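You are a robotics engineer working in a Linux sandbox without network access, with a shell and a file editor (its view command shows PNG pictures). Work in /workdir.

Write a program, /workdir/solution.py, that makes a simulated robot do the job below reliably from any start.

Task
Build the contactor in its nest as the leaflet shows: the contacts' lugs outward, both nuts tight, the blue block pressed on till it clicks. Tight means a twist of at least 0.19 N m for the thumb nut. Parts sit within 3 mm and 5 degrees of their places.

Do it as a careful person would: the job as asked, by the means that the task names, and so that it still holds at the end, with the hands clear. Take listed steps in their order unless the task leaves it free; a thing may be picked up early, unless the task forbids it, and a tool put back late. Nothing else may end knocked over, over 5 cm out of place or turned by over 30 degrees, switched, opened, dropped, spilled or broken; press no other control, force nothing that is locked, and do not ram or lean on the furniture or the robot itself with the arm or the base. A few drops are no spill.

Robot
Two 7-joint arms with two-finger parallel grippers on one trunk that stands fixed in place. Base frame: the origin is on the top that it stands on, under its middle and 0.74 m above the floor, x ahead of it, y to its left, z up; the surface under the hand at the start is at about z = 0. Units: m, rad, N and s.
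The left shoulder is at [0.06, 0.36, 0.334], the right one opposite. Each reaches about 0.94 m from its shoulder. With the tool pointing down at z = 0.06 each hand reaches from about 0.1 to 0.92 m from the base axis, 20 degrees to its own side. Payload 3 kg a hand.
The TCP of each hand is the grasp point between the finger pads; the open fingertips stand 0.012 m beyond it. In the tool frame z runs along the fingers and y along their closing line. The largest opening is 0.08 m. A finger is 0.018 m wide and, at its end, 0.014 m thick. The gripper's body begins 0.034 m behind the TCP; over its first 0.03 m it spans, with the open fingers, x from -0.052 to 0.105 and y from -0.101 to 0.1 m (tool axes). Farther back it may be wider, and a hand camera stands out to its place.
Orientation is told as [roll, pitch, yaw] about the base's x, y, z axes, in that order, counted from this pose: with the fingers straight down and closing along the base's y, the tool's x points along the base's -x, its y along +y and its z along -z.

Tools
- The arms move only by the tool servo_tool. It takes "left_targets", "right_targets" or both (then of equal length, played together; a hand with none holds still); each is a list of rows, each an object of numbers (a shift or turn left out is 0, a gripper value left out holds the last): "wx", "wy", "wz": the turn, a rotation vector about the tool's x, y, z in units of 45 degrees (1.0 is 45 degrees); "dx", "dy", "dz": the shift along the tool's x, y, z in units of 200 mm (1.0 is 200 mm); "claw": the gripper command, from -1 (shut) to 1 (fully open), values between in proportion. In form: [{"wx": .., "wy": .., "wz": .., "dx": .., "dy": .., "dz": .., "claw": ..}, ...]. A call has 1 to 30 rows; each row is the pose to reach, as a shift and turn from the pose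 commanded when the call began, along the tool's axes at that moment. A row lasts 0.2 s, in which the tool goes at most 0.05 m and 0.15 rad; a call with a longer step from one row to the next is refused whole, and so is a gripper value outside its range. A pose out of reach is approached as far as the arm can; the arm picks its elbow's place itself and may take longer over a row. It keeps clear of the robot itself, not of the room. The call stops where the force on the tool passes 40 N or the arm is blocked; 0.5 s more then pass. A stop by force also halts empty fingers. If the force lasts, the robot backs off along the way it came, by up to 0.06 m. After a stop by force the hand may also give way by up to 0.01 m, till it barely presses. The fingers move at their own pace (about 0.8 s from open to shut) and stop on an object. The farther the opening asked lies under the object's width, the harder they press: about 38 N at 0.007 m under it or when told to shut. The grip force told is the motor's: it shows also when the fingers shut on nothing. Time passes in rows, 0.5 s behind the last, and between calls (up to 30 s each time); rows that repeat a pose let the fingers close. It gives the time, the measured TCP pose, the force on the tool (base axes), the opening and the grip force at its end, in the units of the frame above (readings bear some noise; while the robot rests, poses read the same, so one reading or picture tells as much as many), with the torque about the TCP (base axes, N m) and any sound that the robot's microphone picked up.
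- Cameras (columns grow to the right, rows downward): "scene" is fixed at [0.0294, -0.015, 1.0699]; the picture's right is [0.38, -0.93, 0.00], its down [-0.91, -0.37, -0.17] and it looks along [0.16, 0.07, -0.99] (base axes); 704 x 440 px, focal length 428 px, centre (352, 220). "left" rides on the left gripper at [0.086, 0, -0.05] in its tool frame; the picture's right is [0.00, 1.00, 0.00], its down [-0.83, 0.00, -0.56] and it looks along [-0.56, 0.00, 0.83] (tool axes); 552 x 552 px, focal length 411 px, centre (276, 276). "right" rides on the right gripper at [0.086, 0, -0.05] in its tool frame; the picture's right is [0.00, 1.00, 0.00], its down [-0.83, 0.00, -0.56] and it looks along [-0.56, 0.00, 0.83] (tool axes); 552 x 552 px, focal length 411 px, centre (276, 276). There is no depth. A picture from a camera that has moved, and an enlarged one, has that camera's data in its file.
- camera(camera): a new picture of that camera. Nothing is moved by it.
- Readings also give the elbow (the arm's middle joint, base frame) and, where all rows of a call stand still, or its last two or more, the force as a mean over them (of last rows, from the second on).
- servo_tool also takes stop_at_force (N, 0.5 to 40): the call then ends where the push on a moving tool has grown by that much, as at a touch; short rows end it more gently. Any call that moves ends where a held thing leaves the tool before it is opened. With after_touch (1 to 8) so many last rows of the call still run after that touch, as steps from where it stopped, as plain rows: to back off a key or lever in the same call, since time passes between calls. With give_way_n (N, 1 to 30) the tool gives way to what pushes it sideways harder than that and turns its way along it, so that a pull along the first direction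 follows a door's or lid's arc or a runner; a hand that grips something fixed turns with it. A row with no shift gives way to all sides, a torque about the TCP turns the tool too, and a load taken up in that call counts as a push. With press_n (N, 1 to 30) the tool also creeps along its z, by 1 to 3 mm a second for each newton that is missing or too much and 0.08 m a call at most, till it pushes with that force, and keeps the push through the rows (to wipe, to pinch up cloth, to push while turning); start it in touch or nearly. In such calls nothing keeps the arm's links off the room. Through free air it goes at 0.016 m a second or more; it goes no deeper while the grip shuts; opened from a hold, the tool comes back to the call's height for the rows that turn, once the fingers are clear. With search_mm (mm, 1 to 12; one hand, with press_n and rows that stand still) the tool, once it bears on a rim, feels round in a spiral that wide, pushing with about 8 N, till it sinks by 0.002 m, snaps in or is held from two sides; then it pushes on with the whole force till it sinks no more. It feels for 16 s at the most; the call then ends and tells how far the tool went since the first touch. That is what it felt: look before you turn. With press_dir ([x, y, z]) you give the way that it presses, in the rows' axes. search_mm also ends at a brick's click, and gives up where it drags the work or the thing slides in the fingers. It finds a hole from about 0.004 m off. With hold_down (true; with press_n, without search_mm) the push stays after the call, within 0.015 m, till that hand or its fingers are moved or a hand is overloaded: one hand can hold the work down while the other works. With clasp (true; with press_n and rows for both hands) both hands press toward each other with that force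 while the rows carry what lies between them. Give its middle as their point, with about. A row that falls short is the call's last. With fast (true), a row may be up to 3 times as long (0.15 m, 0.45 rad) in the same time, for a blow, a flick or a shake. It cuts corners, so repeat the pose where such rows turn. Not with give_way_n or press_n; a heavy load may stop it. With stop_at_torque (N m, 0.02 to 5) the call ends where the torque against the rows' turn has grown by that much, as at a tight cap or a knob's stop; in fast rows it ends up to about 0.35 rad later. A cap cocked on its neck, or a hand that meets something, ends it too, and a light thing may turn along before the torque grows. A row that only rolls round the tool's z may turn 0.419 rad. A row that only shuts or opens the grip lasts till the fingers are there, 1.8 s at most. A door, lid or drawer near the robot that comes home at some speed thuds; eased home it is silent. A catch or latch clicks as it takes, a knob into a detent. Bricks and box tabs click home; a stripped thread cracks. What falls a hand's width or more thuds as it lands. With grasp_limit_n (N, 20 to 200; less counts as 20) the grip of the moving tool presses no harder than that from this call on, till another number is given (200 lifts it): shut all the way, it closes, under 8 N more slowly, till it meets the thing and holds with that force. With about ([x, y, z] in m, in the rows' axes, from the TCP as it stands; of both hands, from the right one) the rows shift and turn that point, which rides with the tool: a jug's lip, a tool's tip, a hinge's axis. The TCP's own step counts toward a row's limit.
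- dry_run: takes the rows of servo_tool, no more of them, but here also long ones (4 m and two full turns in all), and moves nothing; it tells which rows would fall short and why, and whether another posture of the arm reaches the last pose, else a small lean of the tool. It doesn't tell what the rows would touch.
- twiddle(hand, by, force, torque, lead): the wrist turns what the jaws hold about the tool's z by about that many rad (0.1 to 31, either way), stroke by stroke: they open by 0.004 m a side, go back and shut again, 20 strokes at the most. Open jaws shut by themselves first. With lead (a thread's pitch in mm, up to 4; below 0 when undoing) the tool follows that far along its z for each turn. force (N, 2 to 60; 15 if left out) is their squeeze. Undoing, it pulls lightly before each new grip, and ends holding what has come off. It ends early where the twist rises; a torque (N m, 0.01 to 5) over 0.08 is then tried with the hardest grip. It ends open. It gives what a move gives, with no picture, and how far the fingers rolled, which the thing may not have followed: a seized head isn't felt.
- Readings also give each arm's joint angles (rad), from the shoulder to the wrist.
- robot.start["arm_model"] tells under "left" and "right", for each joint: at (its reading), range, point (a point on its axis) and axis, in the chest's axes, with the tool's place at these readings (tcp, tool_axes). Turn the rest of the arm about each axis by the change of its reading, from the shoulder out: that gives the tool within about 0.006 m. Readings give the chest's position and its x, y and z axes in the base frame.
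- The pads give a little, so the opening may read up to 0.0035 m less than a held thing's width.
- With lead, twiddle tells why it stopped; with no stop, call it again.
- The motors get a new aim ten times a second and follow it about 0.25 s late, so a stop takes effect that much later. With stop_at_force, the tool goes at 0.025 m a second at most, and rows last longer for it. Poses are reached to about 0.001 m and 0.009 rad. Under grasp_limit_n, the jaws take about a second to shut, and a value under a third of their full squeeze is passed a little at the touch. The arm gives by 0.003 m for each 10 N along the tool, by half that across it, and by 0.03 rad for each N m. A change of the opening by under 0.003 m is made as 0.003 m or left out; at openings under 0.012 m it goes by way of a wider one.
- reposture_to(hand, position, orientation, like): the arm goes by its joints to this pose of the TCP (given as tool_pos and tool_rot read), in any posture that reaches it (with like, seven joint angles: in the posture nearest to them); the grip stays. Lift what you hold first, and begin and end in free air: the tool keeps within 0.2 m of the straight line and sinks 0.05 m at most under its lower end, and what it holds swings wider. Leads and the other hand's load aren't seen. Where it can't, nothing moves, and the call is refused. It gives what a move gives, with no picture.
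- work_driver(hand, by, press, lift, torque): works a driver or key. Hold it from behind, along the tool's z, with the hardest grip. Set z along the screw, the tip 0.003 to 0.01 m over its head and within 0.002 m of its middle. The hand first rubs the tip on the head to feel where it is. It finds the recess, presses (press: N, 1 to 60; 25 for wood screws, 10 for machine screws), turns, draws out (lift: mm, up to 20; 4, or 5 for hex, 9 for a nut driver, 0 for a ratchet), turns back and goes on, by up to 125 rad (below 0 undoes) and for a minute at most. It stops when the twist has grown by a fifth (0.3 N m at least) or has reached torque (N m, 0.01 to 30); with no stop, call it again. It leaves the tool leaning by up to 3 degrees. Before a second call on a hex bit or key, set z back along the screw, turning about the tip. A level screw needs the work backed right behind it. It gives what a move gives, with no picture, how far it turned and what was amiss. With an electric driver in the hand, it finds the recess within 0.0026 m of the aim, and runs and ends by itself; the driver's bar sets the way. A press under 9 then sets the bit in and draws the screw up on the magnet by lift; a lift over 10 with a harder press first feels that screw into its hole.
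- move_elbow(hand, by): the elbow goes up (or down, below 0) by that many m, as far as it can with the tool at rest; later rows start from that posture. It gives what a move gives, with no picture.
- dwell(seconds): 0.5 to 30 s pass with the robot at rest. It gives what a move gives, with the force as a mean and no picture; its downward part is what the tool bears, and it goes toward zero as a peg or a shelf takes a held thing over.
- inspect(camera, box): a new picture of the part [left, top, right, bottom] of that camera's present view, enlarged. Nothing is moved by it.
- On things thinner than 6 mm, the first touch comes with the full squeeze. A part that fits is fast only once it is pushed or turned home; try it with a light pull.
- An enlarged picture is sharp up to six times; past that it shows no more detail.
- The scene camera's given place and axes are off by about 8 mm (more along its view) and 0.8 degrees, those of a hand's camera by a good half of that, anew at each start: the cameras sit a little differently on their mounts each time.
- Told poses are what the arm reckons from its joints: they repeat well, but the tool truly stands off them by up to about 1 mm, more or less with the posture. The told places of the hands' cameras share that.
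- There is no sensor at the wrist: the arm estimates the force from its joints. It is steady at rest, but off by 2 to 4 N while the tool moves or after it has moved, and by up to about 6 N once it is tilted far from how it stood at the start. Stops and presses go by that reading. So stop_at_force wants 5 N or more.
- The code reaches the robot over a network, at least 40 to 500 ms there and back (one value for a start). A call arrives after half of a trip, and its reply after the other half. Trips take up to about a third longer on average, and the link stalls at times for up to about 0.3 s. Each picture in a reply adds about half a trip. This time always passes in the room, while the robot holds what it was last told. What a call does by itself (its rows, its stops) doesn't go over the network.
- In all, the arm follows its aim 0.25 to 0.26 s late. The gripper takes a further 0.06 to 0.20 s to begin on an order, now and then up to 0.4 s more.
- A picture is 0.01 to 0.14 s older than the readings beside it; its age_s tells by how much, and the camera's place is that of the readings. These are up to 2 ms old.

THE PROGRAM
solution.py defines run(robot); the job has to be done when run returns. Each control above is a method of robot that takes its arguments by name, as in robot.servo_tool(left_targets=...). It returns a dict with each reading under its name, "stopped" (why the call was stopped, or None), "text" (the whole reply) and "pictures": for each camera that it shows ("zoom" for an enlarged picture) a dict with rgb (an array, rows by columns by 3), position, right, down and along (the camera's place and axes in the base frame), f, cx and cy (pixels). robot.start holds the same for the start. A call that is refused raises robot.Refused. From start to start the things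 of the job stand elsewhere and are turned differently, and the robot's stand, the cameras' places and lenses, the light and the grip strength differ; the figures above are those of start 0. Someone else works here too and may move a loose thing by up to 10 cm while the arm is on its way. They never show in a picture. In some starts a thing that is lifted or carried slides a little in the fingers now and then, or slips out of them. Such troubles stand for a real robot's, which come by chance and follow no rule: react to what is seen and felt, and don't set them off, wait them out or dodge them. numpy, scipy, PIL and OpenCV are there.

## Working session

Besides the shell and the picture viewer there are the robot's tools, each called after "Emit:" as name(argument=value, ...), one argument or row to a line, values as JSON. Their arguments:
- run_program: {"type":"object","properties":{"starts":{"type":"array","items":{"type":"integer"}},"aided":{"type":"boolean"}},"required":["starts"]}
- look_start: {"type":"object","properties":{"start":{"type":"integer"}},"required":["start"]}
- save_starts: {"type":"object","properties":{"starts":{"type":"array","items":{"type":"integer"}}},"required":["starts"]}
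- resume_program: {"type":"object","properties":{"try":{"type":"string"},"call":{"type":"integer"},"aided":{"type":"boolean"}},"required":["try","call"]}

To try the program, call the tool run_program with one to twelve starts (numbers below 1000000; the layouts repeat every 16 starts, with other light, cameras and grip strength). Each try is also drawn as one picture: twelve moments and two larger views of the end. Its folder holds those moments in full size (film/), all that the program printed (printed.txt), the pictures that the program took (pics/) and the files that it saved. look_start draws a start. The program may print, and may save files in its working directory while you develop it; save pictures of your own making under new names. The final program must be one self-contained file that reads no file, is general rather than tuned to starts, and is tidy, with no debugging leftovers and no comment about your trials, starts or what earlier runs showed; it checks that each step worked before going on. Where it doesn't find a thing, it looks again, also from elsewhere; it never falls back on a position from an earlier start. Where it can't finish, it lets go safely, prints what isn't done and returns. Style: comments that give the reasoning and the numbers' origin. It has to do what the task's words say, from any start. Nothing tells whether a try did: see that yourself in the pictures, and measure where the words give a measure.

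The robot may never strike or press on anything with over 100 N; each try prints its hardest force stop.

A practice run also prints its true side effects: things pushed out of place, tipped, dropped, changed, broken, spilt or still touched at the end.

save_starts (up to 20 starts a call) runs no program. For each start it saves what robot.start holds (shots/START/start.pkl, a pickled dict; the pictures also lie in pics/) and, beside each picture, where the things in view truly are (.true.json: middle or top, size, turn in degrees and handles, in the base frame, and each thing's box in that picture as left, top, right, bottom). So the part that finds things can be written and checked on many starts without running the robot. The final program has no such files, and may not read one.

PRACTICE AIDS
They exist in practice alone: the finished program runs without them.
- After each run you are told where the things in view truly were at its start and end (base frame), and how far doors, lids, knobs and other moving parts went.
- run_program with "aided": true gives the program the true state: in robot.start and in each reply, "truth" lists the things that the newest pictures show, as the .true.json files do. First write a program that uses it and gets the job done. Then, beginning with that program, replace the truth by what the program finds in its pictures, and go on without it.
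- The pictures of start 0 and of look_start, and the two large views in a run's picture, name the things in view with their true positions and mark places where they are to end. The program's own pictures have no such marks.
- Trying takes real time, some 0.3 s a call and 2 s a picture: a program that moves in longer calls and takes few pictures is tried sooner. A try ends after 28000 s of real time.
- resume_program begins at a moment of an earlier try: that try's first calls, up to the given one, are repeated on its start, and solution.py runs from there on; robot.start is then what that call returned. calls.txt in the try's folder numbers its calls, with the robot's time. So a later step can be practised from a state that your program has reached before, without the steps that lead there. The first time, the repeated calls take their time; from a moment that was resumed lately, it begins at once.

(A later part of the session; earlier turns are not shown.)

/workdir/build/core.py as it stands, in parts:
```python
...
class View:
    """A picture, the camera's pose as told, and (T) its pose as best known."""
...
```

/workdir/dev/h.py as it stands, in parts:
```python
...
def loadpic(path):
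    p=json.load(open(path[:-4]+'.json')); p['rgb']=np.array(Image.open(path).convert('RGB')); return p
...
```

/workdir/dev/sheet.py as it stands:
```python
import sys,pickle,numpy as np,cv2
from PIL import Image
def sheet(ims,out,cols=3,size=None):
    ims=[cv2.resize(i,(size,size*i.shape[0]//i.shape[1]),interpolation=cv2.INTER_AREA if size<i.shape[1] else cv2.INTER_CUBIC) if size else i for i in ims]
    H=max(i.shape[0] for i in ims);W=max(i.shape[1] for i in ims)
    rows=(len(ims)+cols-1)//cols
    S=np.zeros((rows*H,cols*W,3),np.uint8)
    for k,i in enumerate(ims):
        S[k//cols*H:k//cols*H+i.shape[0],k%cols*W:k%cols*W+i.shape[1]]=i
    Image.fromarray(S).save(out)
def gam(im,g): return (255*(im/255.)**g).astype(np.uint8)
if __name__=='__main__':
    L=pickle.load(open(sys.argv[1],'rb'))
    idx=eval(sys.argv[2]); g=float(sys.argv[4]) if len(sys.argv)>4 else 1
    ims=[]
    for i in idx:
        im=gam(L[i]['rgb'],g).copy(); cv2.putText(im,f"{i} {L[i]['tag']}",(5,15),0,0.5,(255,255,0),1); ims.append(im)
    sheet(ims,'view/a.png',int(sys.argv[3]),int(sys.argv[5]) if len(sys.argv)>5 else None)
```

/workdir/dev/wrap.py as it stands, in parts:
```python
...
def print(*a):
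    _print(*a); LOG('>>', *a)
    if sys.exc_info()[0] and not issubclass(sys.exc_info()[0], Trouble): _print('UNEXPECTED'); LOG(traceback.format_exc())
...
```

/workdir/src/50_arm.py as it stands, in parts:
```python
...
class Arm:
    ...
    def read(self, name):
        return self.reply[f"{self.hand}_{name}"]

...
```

```bash
cd /workdir; sed -n 300,600p src/90_job.py
```

```text
        return flat(*base.T[:3, 3], yaw_of(base.T)) @ inv(base.seat) @ plan.target if base else plan.target

    def compare(self, plan):
        """Looks; gives the view, the hand's pose, and the pose that would seat its part."""
        view = plan.arm.look()
        if self.register(view, [Thing(plan.part.kind, plan.arm.seen(view) @ self.inside)]) < 0.3:
            raise Trouble("the frame is not to be seen where it stood")
        self.held(view)
        if tilt_of(self.inside) > 10 * DEG:     # the fingers would no longer fit in beside the seat
            raise Trouble(f"the {plan.part.kind} hangs askew in the fingers")
        return view, plan.arm.seen(view), self.seat_of(plan) @ inv(self.inside)

    def offset(self, now, wanted):
        """How far the held part is off its seat, for a pair of hand poses from compare."""
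        return ((now - wanted) @ self.inside)[:3, 3]

    def line_up(self, plan, heights, shift):
        """Comes down over the seat by stages, correcting at each; gives the aim that will seat the part."""
        arm = plan.arm
        for height in heights:
            _, now, wanted = self.compare(plan)
            wanted = wanted @ flat(*shift)
            goal = arm.corrected(now, wanted)
            off, askew = norm(self.offset(now, wanted)[:2]), norm(untwist(inv(now) @ wanted)[3:])
            if now[2, 3] - wanted[2, 3] < heights[-1] + 1.5 * MM and off < 0.75 * MM and askew < 0.7 * DEG:
                break
            across = [raised(goal, arm.aim[2, 3] - goal[2, 3])] if off > 2 * MM else []
            arm.move([*across, raised(goal, height)], stride=0.01, stop_at_force=2 * TOUCH)
        return goal

    def lower(self, plan, goal):
        """Goes down toward the seat by touch; gives how far the part is then seen to be over it."""
        step = STEP_OF[plan.part.kind]
        # The carrier rocks on its spring too lightly to be felt.  So a bridge first goes
        # just past its post's tip, and only goes on if the carrier is seen to have stayed put.
        rocks = step.base == "carrier"
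        lowest = plan.drop or -1 * MM
        for height in ((step.entry - 4) * MM, lowest) if rocks else (lowest,):
            stopped = plan.arm.feel(raised(goal, height))
            view, now, wanted = self.compare(plan)
            around = [*self.assembly, Thing(step.kind, now @ self.inside)]
            if rocks and support(view, self.base_of(plan), around) < 0.45:
                return step.entry * MM
            if stopped:
                break
        return self.offset(now, wanted)[2]

    def insert(self, plan):
        """Brings the held part onto its seat, till it is there by touch and by sight."""
        arm, step = plan.arm, STEP_OF[plan.part.kind]
        over = (step.entry + 2.5) * MM
        # A nut rests on the first turn of the thread, 4.5 mm up; the block on its catch, 1 mm up.
        enough = {"nut": 7, "block": 2.5}.get(step.kind, 1.5) * MM + plan.drop
        for number, shift in enumerate(SHIFTS):
            goal = self.line_up(plan, ([] if number else [over + 5 * MM]) + [over] * 4, shift)
            left = self.lower(plan, goal)
            if left >= enough and step.kind in SNUG:
                arm.grope()
                left = self.offset(*self.compare(plan)[1:])[2]
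            if left < enough:
                return
            arm.rise(goal[2, 3] + over - arm.aim[2, 3], 5 * MM)
        raise Trouble(f"the {step.kind} stops {left / MM:.0f} mm over its seat")

    def sitting(self, plan, view, heights):
        """For a part that was let go at its seat: its support and pose at each of these heights (mm)."""
        kind = plan.part.kind
        self.register(view, [Thing(kind, self.seat_of(plan))])
        # Its pin or walls leave a part about 0.6 mm of play.
        freedom, found = spread(0.6, 0.6, 0.3, 0.7, 0.7, 2 * bool(PERIODS[kind])), []
        for height in heights:
            part = Thing(kind, raised(self.seat_of(plan), height * MM))
            poses = part.T @ lattice(span(1, 0.8), span(1, 0.8), 0, 0, 0, 0)
            found.append(best_fit(view, part, poses, freedom, self.assembly, 0.5, 3))
        return found

    def centre_on_nut(self, plan):
        """Sets the open fingers level with the nut again, and round its axis; gives its height over the seat."""
        arm = plan.arm
        for _ in range(3):
            view = arm.look()
            sureness, T = max(self.sitting(plan, view, range(7)), key=rating_of)
            if sureness > 0.5:
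                hand = arm.seen(view)
                arm.move([arm.corrected(hand, flat(*T[:2, 3], T[2, 3] + plan.grip.T[2, 3], yaw_of(hand)))])
                return T[2, 3] - plan.target[2, 3]
            # The wrist turns toward the middle of its range, for a look from another side.
            arm.move([arm.aim @ flat(yaw=-0.7 * arm.side * np.sign(arm.wrists(arm.aim[None])[1][0]))])
        raise Trouble("a nut is not to be seen on its stud")

    def run_down(self, plan):
        """Runs the nut down its stud with a light twist."""
        arm, off_centre, self.inside = plan.arm, abs(self.inside[0, 3]), None
        if off_centre > 1.5 * MM:
            arm.grip(plan.grip.opening)
            self.centre_on_nut(plan)
        for _ in range(10):     # the thread takes 35 rad, and a call ends after some 15
            bound = arm.screw(31, 0.08, 15)
            down = self.centre_on_nut(plan) < 2 * MM
            if bound and down:
                return
            if bound:           # it has caught askew
                arm.screw(-4, 0.3, 60)
        raise Trouble("a nut does not run down its stud")

    def tighten(self, plan):
        """Twists with the hardest grip till the wrist has twice felt well over the 0.19 N m asked."""
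        felt = 0
        # The pads slip near 0.4 N m; a weak grip may have to do with less than 0.3.
        for torque in (0.3, 0.3, 0.3, 0.3, 0.26, 0.26, 0.26, 0.23, 0.23, 0.23):
            felt += plan.arm.screw(2, torque, 60)
            if felt == 2:
                return
            self.centre_on_nut(plan)
        raise Trouble("a nut does not get tight")

    def fasten(self, plan):
        try:
            self.run_down(plan)
            self.tighten(plan)
        except SETBACKS as trouble:     # a nut that is on its thread cannot be lifted off for a new start
            raise DeadEnd(trouble) from None

    def press(self, plan):
        """Presses the block on till it is heard to click; a push fit takes 30 N at the most."""
        for force in (20, 30):
            if not plan.arm.clicked():
                plan.arm.push(force)
        if not plan.arm.clicked():
            raise Trouble("the block does not click")

    def check(self, plan, done):
        """Books a part that has left the fingers, if it is seen to sit and nothing else is to be done to it.

        One that hangs higher on its pin, or is not fastened, is loose again.
        """
        arm, kind, perched = plan.arm, plan.part.kind, []
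        view = arm.look()
        for roll in (0.6, -1.2, 2, None):
            (sureness, T), *higher = found = self.sitting(plan, view, (0, 3.5, 6, 9, 12))
            perched.append(max(higher if done else found, key=rating_of))
            # The spring's bright wire shows its edges poorly.
            if done and sureness > max(0.45 if kind == "spring" else 0.55, perched[-1][0] - 0.05):
                part = Thing(kind, T)
                part.seat = plan.target
                self.placed.append(part)
                return True
            if roll:
                view = self.look_from(arm, round_about(plan.target[:3, 3], yaw_of(arm.aim) + roll, 0.18)) or arm.look()
        sureness, T = max(perched, key=rating_of)
        if sureness > 0.55:
            self.loose.append(Thing(kind, T))
        return False

    def build_in(self, plan):
        kind = plan.part.kind
        self.bring(plan)
        plan.arm.sounds.clear()
        self.insert(plan)
        if kind == "nut":
            self.fasten(plan)
        if kind == "block":
            self.press(plan)
        self.let_go(plan)
        if not self.check(plan, True):
            raise (DeadEnd if kind in FASTENED else Trouble)(f"the {kind} is not to be seen sitting in its place")

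    # -- the order of work

    def carry_out(self, plan):
        self.plan = plan
        self.misses += 1
        if self.approach(plan):
            self.grasp(plan)
            if plan.drop is None:
                self.set_down(plan)
            else:
                self.build_in(plan)
        else:
            self.failures[plan.arm, plan.grip.T.tobytes()] += 0.3
        self.plan = None

    def put_back(self):
        """Sets the held part down on the nearest free spot."""
        arm, kind, relief = self.plan.arm, self.plan.part.kind, self.relief()
        spots = free_spots(relief, kind, arm.aim[:3, 3], self.shunned)
        rated = ((cost, plan) for cost, _, plan in set_downs(relief, self.plan, spots))
        for plan in cheapest(itertools.islice(rated, 60)):
            way = relief.route(arm, arm.aim, offer(plan), self.load())
            if way and arm.can([*thinned(way), plan.target @ plan.grip.T]):
                return self.set_down(plan)
        self.park(arm, self.load())     # from its plain posture, the arm may do better at the next try
        raise Trouble(f"there is no spot to set the {kind} down")

    def back_off(self):
        """Takes the hand up clear after a setback; fingers that hold nothing open first."""
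        arm = self.plan.arm
        if not self.gripping():
            self.inside = None
            arm.grip(max(arm.opening, release(self.plan.grip)))
        if not attempt(arm.rise, max(0.0, (0.17 if self.at_frame(arm.aim[:3, 3]) else 0.07) - arm.aim[2, 3]), 0.01):
            self.park(arm, self.load())

    def recover(self):
        """Frees the hand after a setback, and finds the part again."""
        plan, arm, place = self.plan, self.plan.arm, self.plan.arm.aim[:3, 3]
        self.failures[arm, plan.grip.T.tobytes()] += 1
        if self.misses:
            self.shunned.append((plan.part.T[:3, 3], 0.07))
        over_seat = self.inside is not None and plan.drop is not None and norm((arm.aim - offer(plan))[:2, 3]) < 0.03
        self.back_off()
        if self.gripping():
            self.put_back()
        elif not (over_seat and self.check(plan, plan.part.kind not in FASTENED)):
            self.loose = [part for part in self.loose if part is not plan.part]
            self.find_again(plan.part.kind, place)
        self.plan = None

    def next_plan(self, step):
        """The next thing to do toward a step: to build a part in, to fetch one nearer, or to make room."""
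        for arm in self.arms:
            swing, _, roll, *_ = np.abs(arm.read("joint angles"))
            if swing > 2 or roll > 1.3:     # the elbow has drifted aside
                self.park(arm)
        if not any(part.kind == step.kind for part in self.loose) and not self.search([step.kind], STATIONS):
            self.find_again(step.kind, self.frame.middle())
        # First to go are parts that lie on others, and those that the contactor will hem in.
        plan = self.freeing_plan([part for part in self.loose if part.propped() and part.kind != step.kind])
        if not plan and not self.placed:
            plan = first(self.fetch_plan(part, grips) for part in self.loose if self.hemmed_in(part))
        parts = [part for part in self.loose if part.kind == step.kind]
        if not parts:
            raise DeadEnd(f"no further {step.kind} is to be seen")
        parts = [part for part in parts if part.propped()] or parts
        if not plan and self.misses > 2:    # something hinders the way from here, so a part is moved elsewhere
            plan = self.freeing_plan(parts)
        plan = plan or self.seating_plan(parts) or self.freeing_plan(parts)
        if not plan:        # they are looked for anew, in case they were misjudged
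            self.loose = [part for part in self.loose if part not in parts]
            self.find_again(step.kind, parts[0].middle())
            raise Trouble(f"no {step.kind} can be taken from where it lies")
        return plan

    def advance(self, step):
        if self.plan:       # the last one was broken off
            self.recover()
        else:
            self.carry_out(self.next_plan(step))

    def add_part(self, step):
        """Works till one more part of this step sits."""
        count, setbacks = len(self.placed), 0
        for _ in range(40):
            setbacks += not attempt(self.advance, step)
            if len(self.placed) > count:
                return
            if setbacks > 7:
                break
        raise Trouble(f"no further {step.kind} could be built in")

    def work(self):
        if not any(attempt(self.take_stock) for _ in range(3)):
            raise Trouble("the bench could not be surveyed")
        for step in STEPS:
            while self.open_seats(step):
                self.add_part(step)

    def withdraw(self):
        """Leaves nothing in the fingers, and takes both hands clear."""
        if self.plan:
            with suppress(*SETBACKS):
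                self.back_off()
                if self.gripping():
                    self.put_back()
        if self.gripping():     # it found no free spot: the part is lowered till it rests, where the hand is
            with suppress(*SETBACKS):
                self.plan.arm.feel(raised(self.plan.arm.aim, -self.plan.arm.aim[2, 3]), 5 * MM)
            with suppress(*SETBACKS):
                self.plan.arm.grip(release(self.plan.grip))
        for arm in self.arms:
            with suppress(*SETBACKS):
                self.park(arm)


def run(robot):
    job = Job(robot)
    try:
        job.work()
        print("The contactor is built.")
    except Trouble as trouble:
        left = ", ".join(f"{count} x {kind}" for kind, count in job.wanted().items())
        print(f"Not finished: {trouble}.  Not built in: {left}.")
    job.withdraw()
```

```bash
cd /workdir; sed -n 30,110p runs/058_start135/dev.log | cut -c1-260; sed -n 222,300p runs/058_start135/calls.txt | cut -c1-220
```

```text
 160    held 0.5 0.0 1.0 -0.0 0.2 0.2 sup 0.77 open 41.6 pic 50
 160       off 1.0 -2.7 50.0 0.1 0.1 0.1 frame sup 0.76 F [1.8, -0.1, -2.2]
 162    held 0.5 0.0 1.0 -0.0 0.3 0.2 sup 0.86 open 41.6 pic 51
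 162       off -0.3 0.6 41.5 0.2 0.1 0.1 frame sup 0.70 F [0.2, 1.0, -1.9]
 164    held 0.5 0.1 1.0 -0.0 0.3 0.2 sup 0.86 open 41.6 pic 52
 164       off -0.2 0.6 35.7 0.2 0.2 0.1 frame sup 0.71 F [1.7, -0.1, -2.8]
 165    [servo_tool stopped: stopped in row 24 (right hand): the force on the tool changed by as much as was asked; the]
 166    held 0.5 0.1 1.0 -0.0 0.3 0.2 sup 0.73 open 41.6 pic 53
 166       off 0.6 0.5 -0.1 0.0 0.1 0.1 frame sup 0.64 F [0.6, -1.4, -1.2]
 166    left -0.1
 169    SITS coil 0.6 0.3 0.5 0.4 0.0 0.0 sup 0.94 0.68 0.38 0.29 0.21 pic 54
 169 checkpoint cpu 29
 170    [dry] row 7, 8 (row 7: the arm would meet the robot's body; short by 0.025 m and 0.0 rad; no clear po
 171    [dry] row 7, 8 (row 7: the arm would meet the robot's body; short by 0.025 m and 0.0 rad; no clear po
 172    [dry] row 7, 8 (row 7: the arm would meet the robot's body; short by 0.027 m and 0.0 rad; no clear po
 178 PICK carrier right (138,168,0) 20d w 73.8 hand (138,168,28) -70d -> MAT (400,-280,0) 30d drop None rest 0 0
 181    short 2.1 1.9 -2.5 0.3 -0.4 0.1 at (141,167,62) -70d [0.798, 0.539, 0.572, 2.232, -0.606, 0.527, -0.082]
 182    short 2.2 2.0 -2.4 0.3 -0.4 0.1 at (141,167,63) -70d [0.796, 0.539, 0.572, 2.232, -0.606, 0.527, -0.08]
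 183    gone spring (143,270,-0) 0d pic 55
 183    new spring (140,275,-0) 0d rest 0 pic 55
 191    took -0.1 0.0 0.5 0.2 -0.2 -0.1 z 1.5 sup 0.86 open 73.7 pic 57
 195    [servo_tool stopped: stopped in row 4 (right hand): the held thing left the tool; the commanded pose is now the]
 195 >> Setback: the right arm stopped on its way: stopped in row 4 (right hand): the held thing left the tool; the commanded pose is now the measured one
 195 RECOVER at (138,169,165) -69d gripping False
 199    new carrier (147,199,10) -163d tilt 90 rest 1 pic 58
 199 checkpoint cpu 32
 205    [dry] row 9 (row 9: the arm would meet the robot's body; short by 0.043 m and 0.0 rad; another postur
 206    [dry] row 7, 8, 9 (row 7: the arm would meet the robot's body; short by 0.021 m and 0.035 rad; anothe
 207    [dry] row 7, 8, 9 (row 7: the arm would meet the robot's body; short by 0.028 m and 0.07 rad; another
 208    [dry] row 6, 7, 8, 9 (row 6: the arm would meet the robot's body; short by 0.007 m and 0.017 rad; ano
 209    [dry] row 7, 8, 9 (row 7: the arm would meet the robot's body; short by 0.01 m and 0.035 rad; no clea
 210    [dry] row 7, 8, 9 (row 7: the arm would meet the robot's body; short by 0.017 m and 0.035 rad; no cle
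 213 PICK carrier right (147,199,10) -163d tilt 90 w 73.8 hand (139,224,19) -73d tilt 15 -> MAT (370,-297,10) -150d tilt 90 drop None rest 1 1
 217    gone carrier (147,199,10) -163d tilt 90 pic 59
 217 checkpoint cpu 36
 223 PICK spring left (141,274,0) 0d w 31.6 hand (145,268,21) 120d tilt 55 -> MAT (140,-40,0) 0d drop None rest 0 0
 232    [servo_tool stopped: stopped in row 3 (left hand): the force on the tool changed by as much as was asked; the c]
 232 >> Setback: the fingers met something over the spring
 232 RECOVER at (147,265,26) 120d tilt 55 gripping False
 236    new spring (144,270,0) -0d rest 0 pic 62
 236 checkpoint cpu 44
 240    [dry] row 8, 9 (row 8: the arm would meet the robot's body; short by 0.024 m and 0.0 rad; no clear po
 241    [dry] row 7, 8 (row 7: the arm would meet the robot's body; short by 0.024 m and 0.0 rad; no clear po
 242    [dry] row 8, 9 (row 8: the arm would meet the robot's body; short by 0.026 m and 0.0 rad; no clear po
 244 PICK spring left (144,270,0) -0d w 31.6 hand (149,266,21) 150d tilt 55 -> MAT (260,260,0) 60d drop None rest 0 0
 248    reconsider spring rest 0 pic 63
 250    [servo_tool stopped: stopped in row 2 (left hand): the force on the tool passed its limit at 40 N (the readings are from after the stop); the commanded pose is now the measured one]
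 250 >> Setback: the left arm stopped on its way: stopped in row 2 (left hand): the force on the tool passed its limit at 40 N (the readings are from after the stop); the commanded pose is now the measured one
 250 RECOVER at (149,268,49) 149d tilt 56 gripping False
 254    new spring (144,270,0) -0d rest 0 pic 64
 254 checkpoint cpu 54
 256    short 3.0 2.7 2.2 -0.2 0.1 -0.1 at (397,377,682) 180d [-0.045, -0.457, -0.002, 1.599, -0.005, 1.998, -0.052]
 257    short 2.9 2.7 2.3 -0.2 0.1 -0.1 at (397,377,682) 180d [-0.045, -0.457, -0.002, 1.599, -0.005, 1.998, -0.052]
 259    [dry] row 8, 9 (row 8: the arm would meet the robot's body; short by 0.024 m and 0.0 rad; no clear po
 260    [dry] row 7, 8 (row 7: the arm would meet the robot's body; short by 0.024 m and 0.0 rad; no clear po
 261    [dry] row 8, 9 (row 8: the arm would meet the robot's body; short by 0.026 m and 0.0 rad; no clear po
 262    [dry] row 7, 8, 9 (row 7: the arm would meet the robot's body; short by 0.006 m and 0.017 rad; anothe
 264 PICK spring left (144,270,0) -0d w 31.6 hand (146,264,21) 110d tilt 55 -> MAT (280,240,0) 60d drop None rest 0 0
 268    reconsider spring rest 0 pic 65
 271    reconsider spring rest 0 pic 66
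 274    [servo_tool stopped: stopped in row 3 (left hand): the force on the tool changed by as much as was asked; the c]
 274 >> Setback: the fingers met something over the spring
 274 RECOVER at (146,265,27) 109d tilt 55 gripping False
 276    [dry] row 1, 2, 3 (row 1: the arm would meet the robot's body; short by 0.01 m and 0.0 rad; no clear 
 279    new spring (144,269,0) -0d rest 0 pic 67
 279 checkpoint cpu 62
 281    short 0.2 3.4 1.5 -0.1 0.0 -0.3 at (400,377,682) 180d [-0.063, -0.45, 0.009, 1.593, 0.002, 1.998, -0.058]
 282    short 0.2 3.4 1.6 -0.1 0.0 -0.3 at (400,377,682) 180d [-0.063, -0.45, 0.009, 1.593, 0.002, 1.998, -0.058]
 284    [dry] row 8, 9 (row 8: the arm would meet the robot's body; short by 0.024 m and 0.0 rad; no clear po
 285    [dry] row 7, 8 (row 7: the arm would meet the robot's body; short by 0.024 m and 0.0 rad; no clear po
 286    [dry] row 8, 9 (row 8: the arm would meet the robot's body; short by 0.026 m and 0.0 rad; no clear po
 288 PICK spring left (144,269,0) -0d w 31.6 hand (150,267,21) 160d tilt 55 -> MAT (240,220,0) 30d drop None rest 0 0
 292    reconsider spring rest 0 pic 68
 293    [dry] row 1, 2, 3 (row 1: the arm would meet the robot's body; short by 0.009 m and 0.0 rad; another 
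 295    [servo_tool stopped: stopped in row 2 (left hand): the force on the tool passed its limit at 99 N (the readings are from after the stop); the commanded pose is now the measured one]
 295 >> Setback: the left arm stopped on its way: stopped in row 2 (left hand): the force on the tool passed its limit at 99 N (the readings are from after the stop); the commanded pose is now the measured one
 295 RECOVER at (152,265,53) 159d tilt 56 gripping False
 299    new spring (144,270,0) -0d rest 0 pic 69
 299 checkpoint cpu 71
 301    short 3.4 4.7 2.4 -0.4 0.2 -0.3 at (397,375,682) 180d [-1.894, 0.71, 2.539, 1.562, -0.464, 2.149, 0.497]
 302    short 3.4 4.6 2.5 -0.3 0.2 -0.3 at (397,375,682) 180d [-1.894, 0.712, 2.539, 1.562, -0.464, 2.149, 0.497]
222 308.3 s dry_run
223 314.8 s dry_run
224 315.0 s dry_run
225 319.9 s servo_tool
226 320.0 s camera
227 320.5 s dry_run
228 321.6 s servo_tool
229 321.8 s camera
230 322.3 s dry_run
231 323.4 s servo_tool
232 324.8 s servo_tool
233 325.7 s servo_tool
234 325.8 s dry_run
235 327.7 s servo_tool
236 327.9 s camera
237 328.9 s dry_run
238 333.9 s servo_tool
239 334.8 s reposture_to
240 335.0 s dry_run
241 335.2 s dry_run
242 335.3 s dry_run
243 335.5 s dry_run
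244 343.6 s dry_run
245 343.8 s dry_run
246 348.8 s servo_tool
247 350.5 s servo_tool
248 350.7 s camera
249 351.7 s dry_run
250 352.7 s servo_tool
251 353.6 s servo_tool
252 353.8 s dry_run
253 355.2 s servo_tool
254 355.4 s camera
255 356.4 s dry_run
256 361.5 s servo_tool
257 363.2 s servo_tool
258 364.1 s reposture_to
259 364.2 s dry_run
260 364.4 s dry_run
261 364.6 s dry_run
262 364.7 s dry_run
263 364.9 s dry_run
264 370.9 s dry_run
265 371.1 s dry_run
266 376.1 s servo_tool
267 377.8 s servo_tool
268 378.0 s camera
269 378.8 s dry_run
270 379.9 s servo_tool
271 380.0 s camera
272 380.8 s dry_run
273 381.9 s servo_tool
274 383.1 s servo_tool
275 384.0 s servo_tool
276 384.2 s dry_run
277 384.3 s dry_run
278 386.2 s servo_tool
279 386.4 s camera
280 387.4 s dry_run
281 392.3 s servo_tool
282 393.9 s servo_tool
283 394.8 s reposture_to
284 395.0 s dry_run
285 395.2 s dry_run
286 395.3 s dry_run
287 395.5 s dry_run
288 402.8 s dry_run
289 403.0 s dry_run
290 407.9 s servo_tool
291 409.5 s servo_tool
292 409.7 s camera
293 410.8 s dry_run
294 411.0 s dry_run
295 413.6 s servo_tool
296 414.4 s servo_tool
297 414.6 s dry_run
298 415.9 s servo_tool
299 416.0 s camera
300 417.1 s dry_run
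```

```bash
cd /workdir; cat dev/wrap.py; cat dev/opt.py; cat dev/opt_res.py; cat dev/st.py; cat dev/ov.py; ls runs/058_start135; ls runs/058_start135/pics | sed -n 50,90p | tr '\n' ' '
```

```text
# ======================= DEV WRAPPER (not part of the final program) =======================
import pickle, time, traceback, os, sys
DEV = dict(resume=None, stop=None)
class Proxy:
    def __init__(s, r): s._r = r; s.n = 0; s.start = r.start; s.Refused = r.Refused; s.pics = 2
    def __getattr__(s, k):
        f = getattr(s._r, k)
        def g(**kw):
            s.n += 1
            r = f(**kw)
            if k in ('camera', 'inspect'): s.pics += 1
            if r.get('stopped'): LOG(f'   [{k} stopped: {r["stopped"][:400 if "limit" in r["stopped"] else 90]}]')
            for key in r:
                if 'sound' in key.lower() or 'hear' in key.lower(): LOG('   [sound]', key, r[key])
            if k == 'servo_tool' and 'out of reach' in r['text']: LOG('   [reach]', [l for l in r['text'].splitlines() if 'out of reach' in l][0][40:200])
            if k == 'dry_run':
                bad = [v for kk, v in r.items() if 'fall short' in kk]
                if bad: LOG('   [dry]', str(bad[0])[:95])
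            return r
        return g
P = None; _log = None; REC = []
def LOG(*a):
    _log.write(f'{P.n:4d} ' + ' '.join(str(x) for x in a) + '\n'); _log.flush()
_print = print
def print(*a):
    _print(*a); LOG('>>', *a)
    if sys.exc_info()[0] and not issubclass(sys.exc_info()[0], Trouble): _print('UNEXPECTED'); LOG(traceback.format_exc())
def f6(T): return ' '.join(f'{v:.1f}' for v in untwist(T) / spread(1, 1, 1, 1, 1, 1))
def p3(T): return f'({T[0,3]*1e3:.0f},{T[1,3]*1e3:.0f},{T[2,3]*1e3:.0f}) {yaw_of(T)/DEG:.0f}d' + (f' tilt {tilt_of(T)/DEG:.0f}' if tilt_of(T) > 0.03 else '')
def hook(cls, name, after=None, before=None):
    f = getattr(cls, name)
    def g(self, *a, **k):
        if before: before(self, *a, **k)
        r = f(self, *a, **k)
        if after: after(self, r, *a, **k)
        return r
    setattr(cls, name, g)
def rec(job, view, extra=(), tag=''):
    REC.append(dict(call=view.call, pic=view.pic, hand=view.arm.hand, T=view.T, tag=tag, opening=view.arm.opening, fingers=view.fingers[0].T,
                    things=[(t.kind, t.T) for t in [*extra, *job.fixed, *job.loose]], n=len(extra)))
def _v(arm, view, *a): view.call = P.n; view.pic = P.pics
hook(Arm, 'view', _v)
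hook(Bench, 'gauge', lambda j, r, arm: LOG('gauge', arm.hand, f6(arm.mount), 'frame', f6(j.frame.T), 'nest', f6(inv(j.frame.T) @ j.nest.T)))
hook(Bench, 'take_stock', lambda j, r: LOG('stock', 'leaflet', p3(j.leaflet.T), 'missing', dict(j.missing()), len(j.loose), [(t.kind, p3(t.T)) for t in j.loose]))
def _n0(j, view, *a): j._before = list(j.loose)
def _n1(j, r, view, *a):
    for t in j._before:
        if t not in j.loose: LOG('   gone', t.kind, p3(t.T), 'pic', view.pic)
    for t in j.loose:
        if t not in j._before: LOG('   new', t.kind, p3(t.T), 'rest', t.rest(), 'pic', view.pic)
    rec(j, view, tag='note')
hook(Bench, 'note', _n1, _n0)
_imp = imprint_of
def imprint_of(view, part, others):
    LOG('   took', f6(inv(view.arm.seen(view)) @ part.T @ JOB.plan.grip.T), 'z %.1f sup %.2f open %.1f pic %d' % (part.T[2, 3] * 1e3, support(view, part, others), view.arm.opening, view.pic)); rec(JOB, view, [part], 'held')
    return _imp(view, part, others)
def _held(j, part, view):
    LOG('   held', f6(j.inside @ j.plan.grip.T), 'sup %.2f open %.1f pic %d' % (support(view, part, j.assembly), view.arm.opening, view.pic)); rec(j, view, [part], 'held')
hook(Job, 'held', _held)
hook(Bench, 'register', lambda j, r, view, held=(): (rec(j, view, held, 'reg'), setattr(j, '_sup', r), r < 0.6 and LOG('   poor reg %.2f pic %d' % (r, view.pic))))
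hook(Job, 'compare', lambda j, r, plan: LOG('      off', f6(inv(r[2] @ j.inside) @ r[1] @ j.inside), 'frame sup %.2f' % j._sup, 'F', plan.arm.read('wrist_force')))
hook(Job, 'approach', before=lambda j, p: LOG('PICK', p.part.kind, p.arm.hand, p3(p.part.T), 'w', p.grip.width, 'hand', p3(p.part.T @ p.grip.T), '->',
     p3(inv(j.frame.T) @ p.target) if p.drop is not None else 'MAT ' + p3(p.target), 'drop', p.drop, 'rest', p.part.rest(), p.grip.rest))
def checkpoint(j, *a):
    if j.plan: return
    state = dict(arms=[{k: v for k, v in a.__dict__.items() if k != 'robot'} for a in j.arms], 
                 **{k: [{kk: vv for kk, vv in t.__dict__.items() if kk != 'shape'} for t in (getattr(j, k) if k in ('loose', 'placed') else [getattr(j, k)])] for k in ('frame', 'nest', 'leaflet', 'loose', 'placed')})
    for a in state['arms']: a['reply'] = {k: v for k, v in a['reply'].items() if k != 'pictures'}
    os.makedirs('state', exist_ok=True); pickle.dump(state, open(f'state/{P.n}.pkl', 'wb')); LOG('checkpoint', 'cpu %.0f' % time.process_time())
    if DEV['stop'] and DEV['stop'](j): raise SystemExit
hook(Job, 'next_plan', before=checkpoint)
def _sits(j, r, plan, view, heights):
    T = max(r, key=rating_of)[1] if len(heights) > 5 else r[0][1]
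    LOG('   SITS', plan.part.kind, f6(inv(plan.target) @ T), 'sup', *('%.2f' % s for s, _ in r), 'pic', view.pic); rec(j, view, [Thing(plan.part.kind, T)], 'sits')
_cal = calibrated
def calibrated(views, stand):
    r = _cal(views, stand); LOG('   calibrated', len(views), *('%.2f' % support(v, stand) for v in views)); return r
hook(Job, 'sight', lambda j, r, view, part: r or LOG('   not sighted', part.kind, 'pic', view.pic))
hook(Job, 'sitting', _sits)
hook(Job, 'lower', lambda j, r, plan, goal: LOG('   left %.1f' % (r * 1e3)))
hook(Arm, 'servo', lambda a, r, poses, *k, **kw: (r == 'it fell short' or not r and a.miss(a.aim) > 3.5 and not kw.get('press_n')) and LOG('   short', f6(inv(poses[-1]) @ a.told()), 'at', p3(a.told()), a.read('joint angles')))
hook(Job, 'recover', before=lambda j: LOG('RECOVER at', p3(j.plan.arm.aim), 'gripping', j.gripping()))
hook(Bench, 'reconsider', lambda j, r, view, part: LOG('   reconsider', part.kind, 'rest', part.rest(), 'pic', view.pic))
hook(Arm, 'screw', lambda a, r, *k: LOG('   screw', k, r, a.reply.get('fingers rolled'), 'z %.1f' % (a.aim[2, 3] * 1e3)))
_fp = find_propped
def find_propped(views, kind, point, known):
    t = time.process_time(); s, part = r = _fp(views, kind, point, known)
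    LOG('   HUNT', kind, np.round(point * 1e3), 'sup %.2f' % s, part and p3(part.T), part and 'rest %d slant %.0f' % (part.rest(), tilt_of(part.stance()) / DEG), 'pics', [v.pic for v in views], 'cpu %.0f' % (time.process_time() - t))
    for v in views: rec(JOB, v, [part], 'hunt'); REC[-1].update(kind=kind, point=point, group=views[0].pic, sure=s)
    pickle.dump(REC, open('rec.pkl', 'wb'))
    return r
def restore(j, state):
    for a, d in zip(j.arms, state['arms']): a.__dict__.update(d)
    def thing(d):
        t = Thing(d['kind'], d['T']); t.__dict__.update(d); return t
    for k in ('frame', 'nest', 'leaflet'): setattr(j, k, thing(state[k][0]))
    for k in ('loose', 'placed'): setattr(j, k, [thing(d) for d in state[k]])
def run(robot):
    global P, _log, JOB
    P = Proxy(robot); _log = open('dev.log', 'w'); t0 = time.time()
    if DEV['resume']:
        P.start = pickle.load(open('/workdir/shots/0/start.pkl', 'rb'))
    job = JOB = Job(P)
    if DEV['resume']: restore(job, pickle.load(open(DEV['resume'], 'rb'))); job.take_stock = lambda: None
    try:
        try: job.work(); print('BUILT')
        except Trouble as t: print('NOT FINISHED', t)
        job.withdraw()
    except SystemExit: pass
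    except Exception: print(''.join(l for l in traceback.format_exc().splitlines(True)[-14:] if '~~' not in l and 'f(self' not in l and ', in g' not in l))
    pickle.dump(REC, open('rec.pkl', 'wb')); LOG('END real %.0f cpu %.0f' % (time.time() - t0, time.process_time()))
hook(Arm, 'grope', lambda a, r: LOG('   GROPE', a.reply['time'], str(a.reply['stopped'])[20:90], a.read('wrist_force'), {k: v for k, v in a.reply.items() if 'since' in k or 'touch' in k}))
_fe = far_edge
def far_edge(view):
    r = _fe(view); LOG('edge %.3f' % r); return r
def _f0(a, tool, **k): a._f = np.array(a.read('wrist_force'))
def _f1(a, r, tool, **k):
    f = np.array(a.read('wrist_force'))
    if norm(f) > 9 and tool == 'servo_tool' and not k.get('press_n'):
        names = [fr.name for fr in traceback.extract_stack() if fr.name not in ('g', 'call', '_f1', 'servo')][-3:]
        LOG('   FORCE', f, 'was', a._f, 'at', p3(a.told()), 'open %.1f' % a.opening, names)
hook(Arm, 'call', _f1, _f0)


DEV['resume']='/workdir/runs/044_start92/state/330.pkl'
DEV['stop']=lambda j: len(j.placed)>5
_mg=Job.measure_grip; _moved=[]
def _mg2(j, plan):
    if plan.drop is None: _moved.append(1)
    elif not _moved: raise Trouble('test: not seen')
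    return _mg(j, plan)
Job.measure_grip=_mg2
# loads a checkpoint into a Job without a robot
exec(open('/workdir/dev/h.py').read())
class Fake:
    class Refused(Exception): pass
    start=pickle.load(open('/workdir/shots/0/start.pkl','rb'))
def state(run,call):
    j=Job(Fake()); s=pickle.load(open(f'/workdir/runs/{run}/state/{call}.pkl','rb'))
    for a,d in zip(j.arms,s['arms']): a.__dict__.update(d)
    def thing(d):
        t=Thing(d['kind'],d['T']); t.__dict__.update(d); return t
    for k in ('frame','nest','leaflet'): setattr(j,k,thing(s[k][0]))
    for k in ('loose','placed'): setattr(j,k,[thing(d) for d in s[k]])
    return j
# overlay: ov.py RUN pic[,pic..] [zoom] [cols] [crop x0,y0,x1,y1]
exec(open('/workdir/dev/h.py').read())
run=glob.glob('/workdir/runs/'+sys.argv[1]+'*')[0]; REC=pickle.load(open(run+'/rec.pkl','rb'))
k=float(sys.argv[3]) if len(sys.argv)>3 else 1; ims=[]
for n in eval('['+sys.argv[2]+']'):
    f=sorted(glob.glob(f'{run}/pics/*.png'),key=lambda f:int(os.path.basename(f).split('_')[0]))[n-(0 if glob.glob(f'{run}/pics/000_scene.png') else 2)]; v=View(loadpic(f)); rs=[r for r in REC if r['pic']==n]
    im=cv2.resize(gam(v.rgb,0.7),None,fx=k,fy=k,interpolation=cv2.INTER_CUBIC)
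    if rs and 'zoom' not in f:
        r=rs[-1]; v.T=r['T']; v.fingers=[Thing('fingers',r['fingers'],None,finger_shape(round(r['opening'])))]
        th=[Thing(*t) for t in r['things']]
        (os.environ.get('ONLY') or draw(v,th[r['n']:],th,im,k,(255,255,0))); draw(v,th[:r['n']],th,im,k,(0,255,255))
    if len(sys.argv)>5:
        a,b,c,d=(int(x*k) for x in eval(sys.argv[5])); im=im[b:d,a:c].copy()
    cv2.putText(im,str(n),(5,15),0,0.5,(255,255,255),1); ims.append(im)
sheet(ims,'/workdir/view/a.png',int(sys.argv[4]) if len(sys.argv)>4 else min(3,len(ims)))
calls.txt
dev.log
film
film.png
pics
printed.txt
rec.pkl
solution.py
state
052_right.png 064_left.json 064_left.png 067_left.json 067_left.png 071_left.json 071_left.png 074_left.json 074_left.png 082_left.json 082_left.png 087_left.json 087_left.png 091_left.json 091_left.png 097_left.json 097_left.png 103_left.json 103_left.png 108_left.json 108_left.png 112_left.json 112_left.png 118_left.json 118_left.png 124_left.json 124_left.png 127_left.json 127_left.png 131_left.json 131_left.png 135_left.json 135_left.png 140_left.json 140_left.png 145_left.json 145_left.png 151_left.json 151_left.png 155_left.json 155_left.png 
```

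```bash
cd /workdir; python3 dev/ov.py 058_start135 55,58,59,60,61,62,63,64,68 0.9 3; cat runs/058_start135/printed.txt | cut -c1-200 | head -30
```

```text
Setback: the right arm stopped on its way: stopped in row 4 (right hand): the held thing left the tool; the commanded pose is now the measured one
Setback: the fingers met something over the spring
Setback: the left arm stopped on its way: stopped in row 2 (left hand): the force on the tool passed its limit at 40 N (the readings are from after the stop); the commanded pose is now the measured on
Setback: the fingers met something over the spring
Setback: the left arm stopped on its way: stopped in row 2 (left hand): the force on the tool passed its limit at 99 N (the readings are from after the stop); the commanded pose is now the measured on
Setback: the fingers met something over the spring
Setback: the left arm stopped on its way: stopped in row 2 (left hand): the force on the tool passed its limit at 40 N (the readings are from after the stop); the commanded pose is now the measured on
Setback: the left arm stopped on its way: stopped in row 2 (left hand): the force on the tool passed its limit at 40 N (the readings are from after the stop); the commanded pose is now the measured on
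NOT FINISHED no further spring could be built in
```

View /workdir/view/a.png

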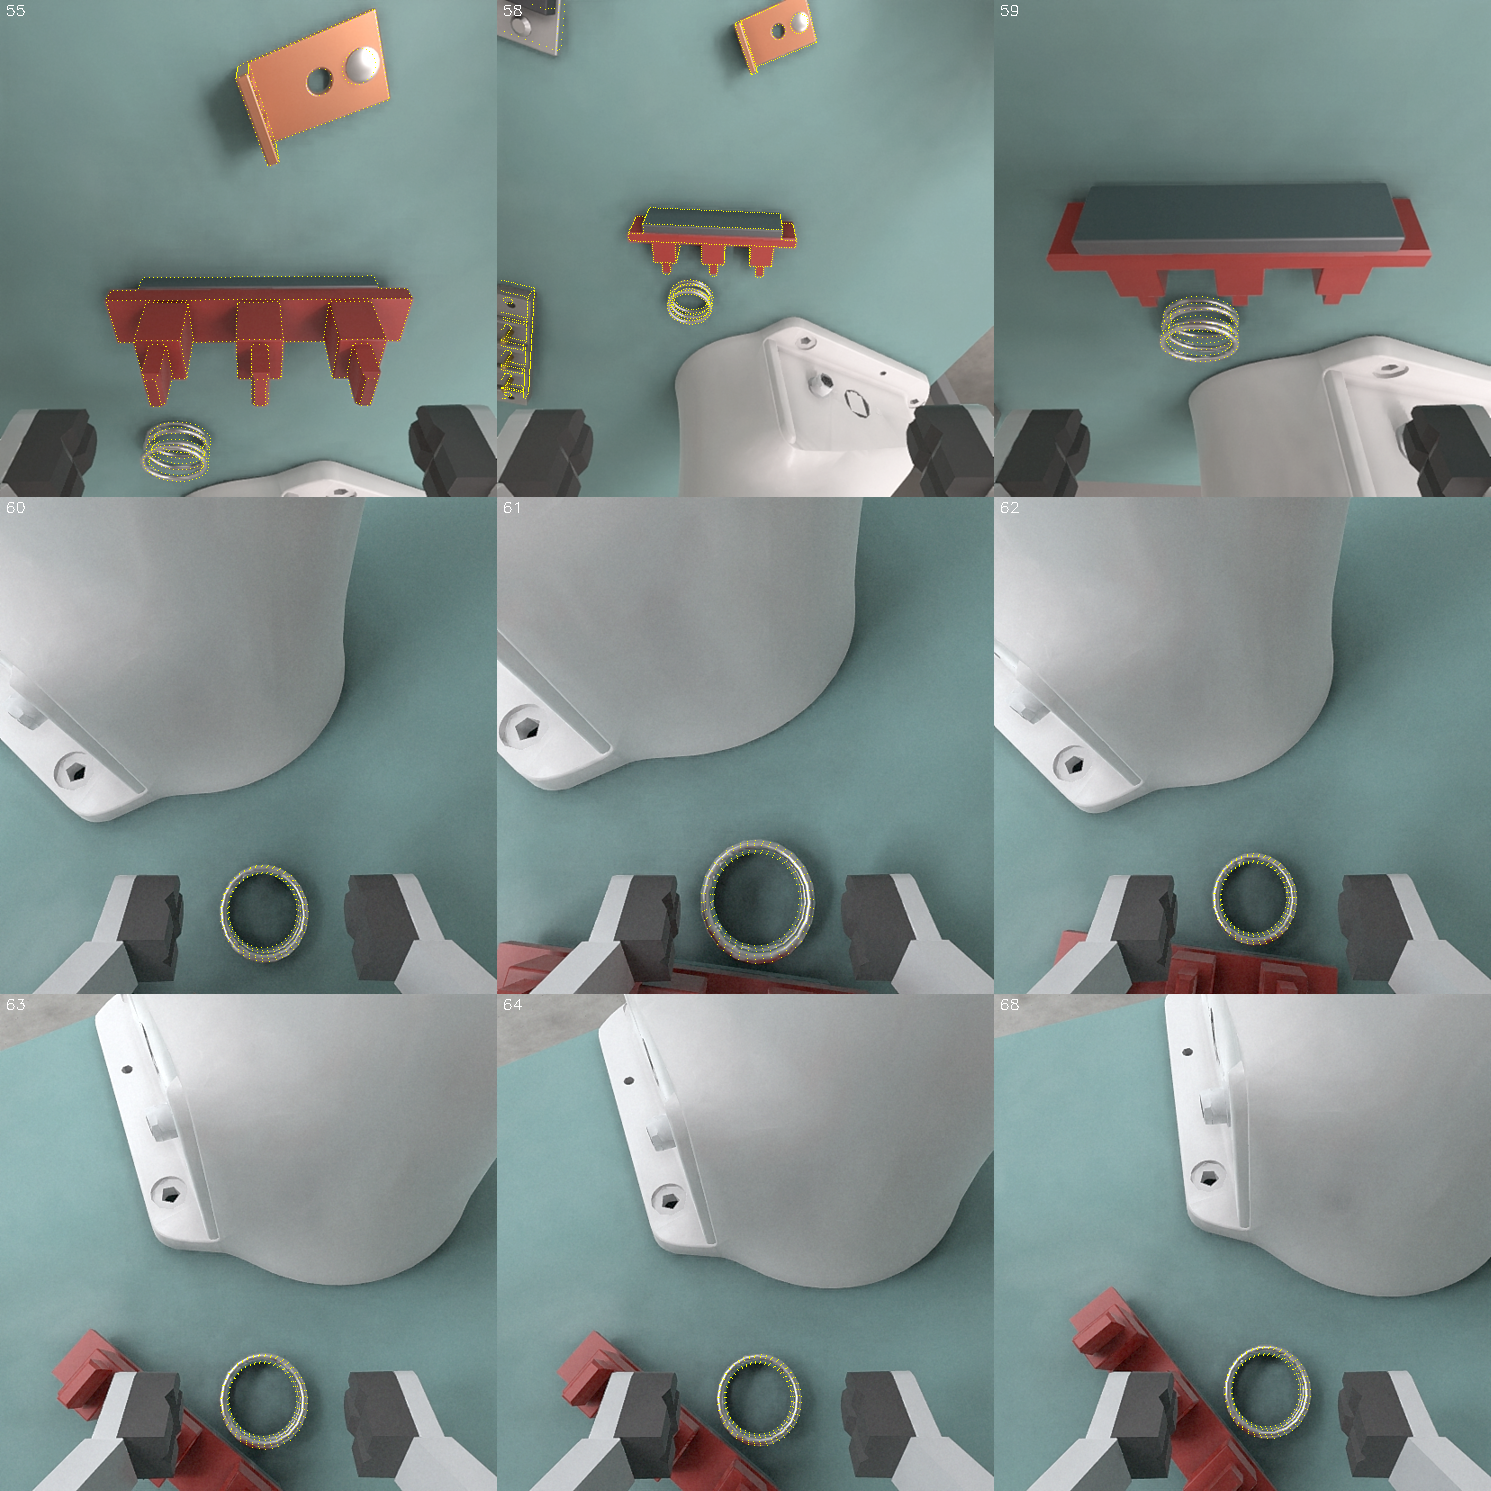

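```bash
cd /workdir; cat > /tmp/raw.py <<'E'
exec(open('/workdir/dev/h.py').read())
run='/workdir/runs/058_start135'
fs=sorted(glob.glob(f'{run}/pics/*.png'),key=lambda f:int(os.path.basename(f).split('_')[0]))
ims=[]
for n in (58,59,61,62):
    f=fs[n-(0 if glob.glob(f'{run}/pics/000_scene.png') else 2)]; print(n,f); p=loadpic(f); print(np.round(p['position'],3), np.round(p['along'],2))
    ims.append(cv2.resize(gam(View(p).rgb,0.7),None,fx=1.2,fy=1.2,interpolation=cv2.INTER_CUBIC))
sheet(ims,'/workdir/view/a.png',2)
E
python3 /tmp/raw.py; grep -n -B8 -A4 "passed its limit" runs/058_start138/dev.log | cut -c1-260; cat runs/058_start138/printed.txt | cut -c1-200
```

```text
58 /workdir/runs/058_start135/pics/229_right.png
[0.168 0.089 0.216] [-0.2   0.53 -0.83]
59 /workdir/runs/058_start135/pics/248_right.png
[0.165 0.133 0.092] [-0.22  0.72 -0.65]
61 /workdir/runs/058_start135/pics/262_left.png
[0.144 0.271 0.131] [-0.18  0.31 -0.93]
62 /workdir/runs/058_start135/pics/269_left.png
[0.142 0.271 0.169] [-0.18  0.31 -0.93]
288- 566    held 0.7 0.1 -0.1 -0.2 0.4 -0.0 sup 0.85 open 49.6 pic 182
289- 566       off 0.2 0.0 51.3 -0.1 0.0 0.1 frame sup 0.80 F [0.0, -0.2, -2.7]
290- 568    held 0.7 0.1 -0.1 -0.2 0.4 -0.0 sup 0.85 open 49.6 pic 183
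291- 568       off 0.7 -0.2 47.1 -0.1 -0.0 0.1 frame sup 0.81 F [0.8, 0.4, -2.7]
292- 569    [servo_tool stopped: stopped in row 11 (right hand): the force on the tool changed by as much as was asked; the]
293- 570    held 0.7 0.1 -0.1 -0.2 0.5 -0.0 sup 0.83 open 49.6 pic 184
294- 570       off 0.6 0.2 33.0 -0.1 -0.2 0.2 frame sup 0.82 F [-1.3, -0.3, -2.0]
295- 570    left 33.0
296: 571    [servo_tool stopped: stopped in row 3 (right hand): the force on the tool passed its limit at 40 N (the readings are from after the stop); the commanded pose is now the measured one]
297: 571    GROPE 679.2 ght hand): the force on the tool passed its limit at 40 N (the reading [-0.7, -1.4, -0.7] {'the right tool went since the first touch': [-0.0002, -0.0017, -0.0006]}
298- 572    held 0.7 0.1 0.5 -0.2 0.4 -0.3 sup 0.78 open 49.3 pic 185
299- 572       off -0.9 0.2 0.6 0.3 -0.3 0.7 frame sup 0.75 F [-0.7, -1.4, -0.7]
300- 575    SITS chute -0.9 0.8 0.8 0.2 -0.1 0.0 sup 0.89 0.87 0.44 0.34 0.30 pic 186
301- 575 checkpoint cpu 67
Setback: the left arm stopped on its way: stopped in row 4 (left hand): the held thing left the tool; the commanded pose is now the measured one
BUILT
```

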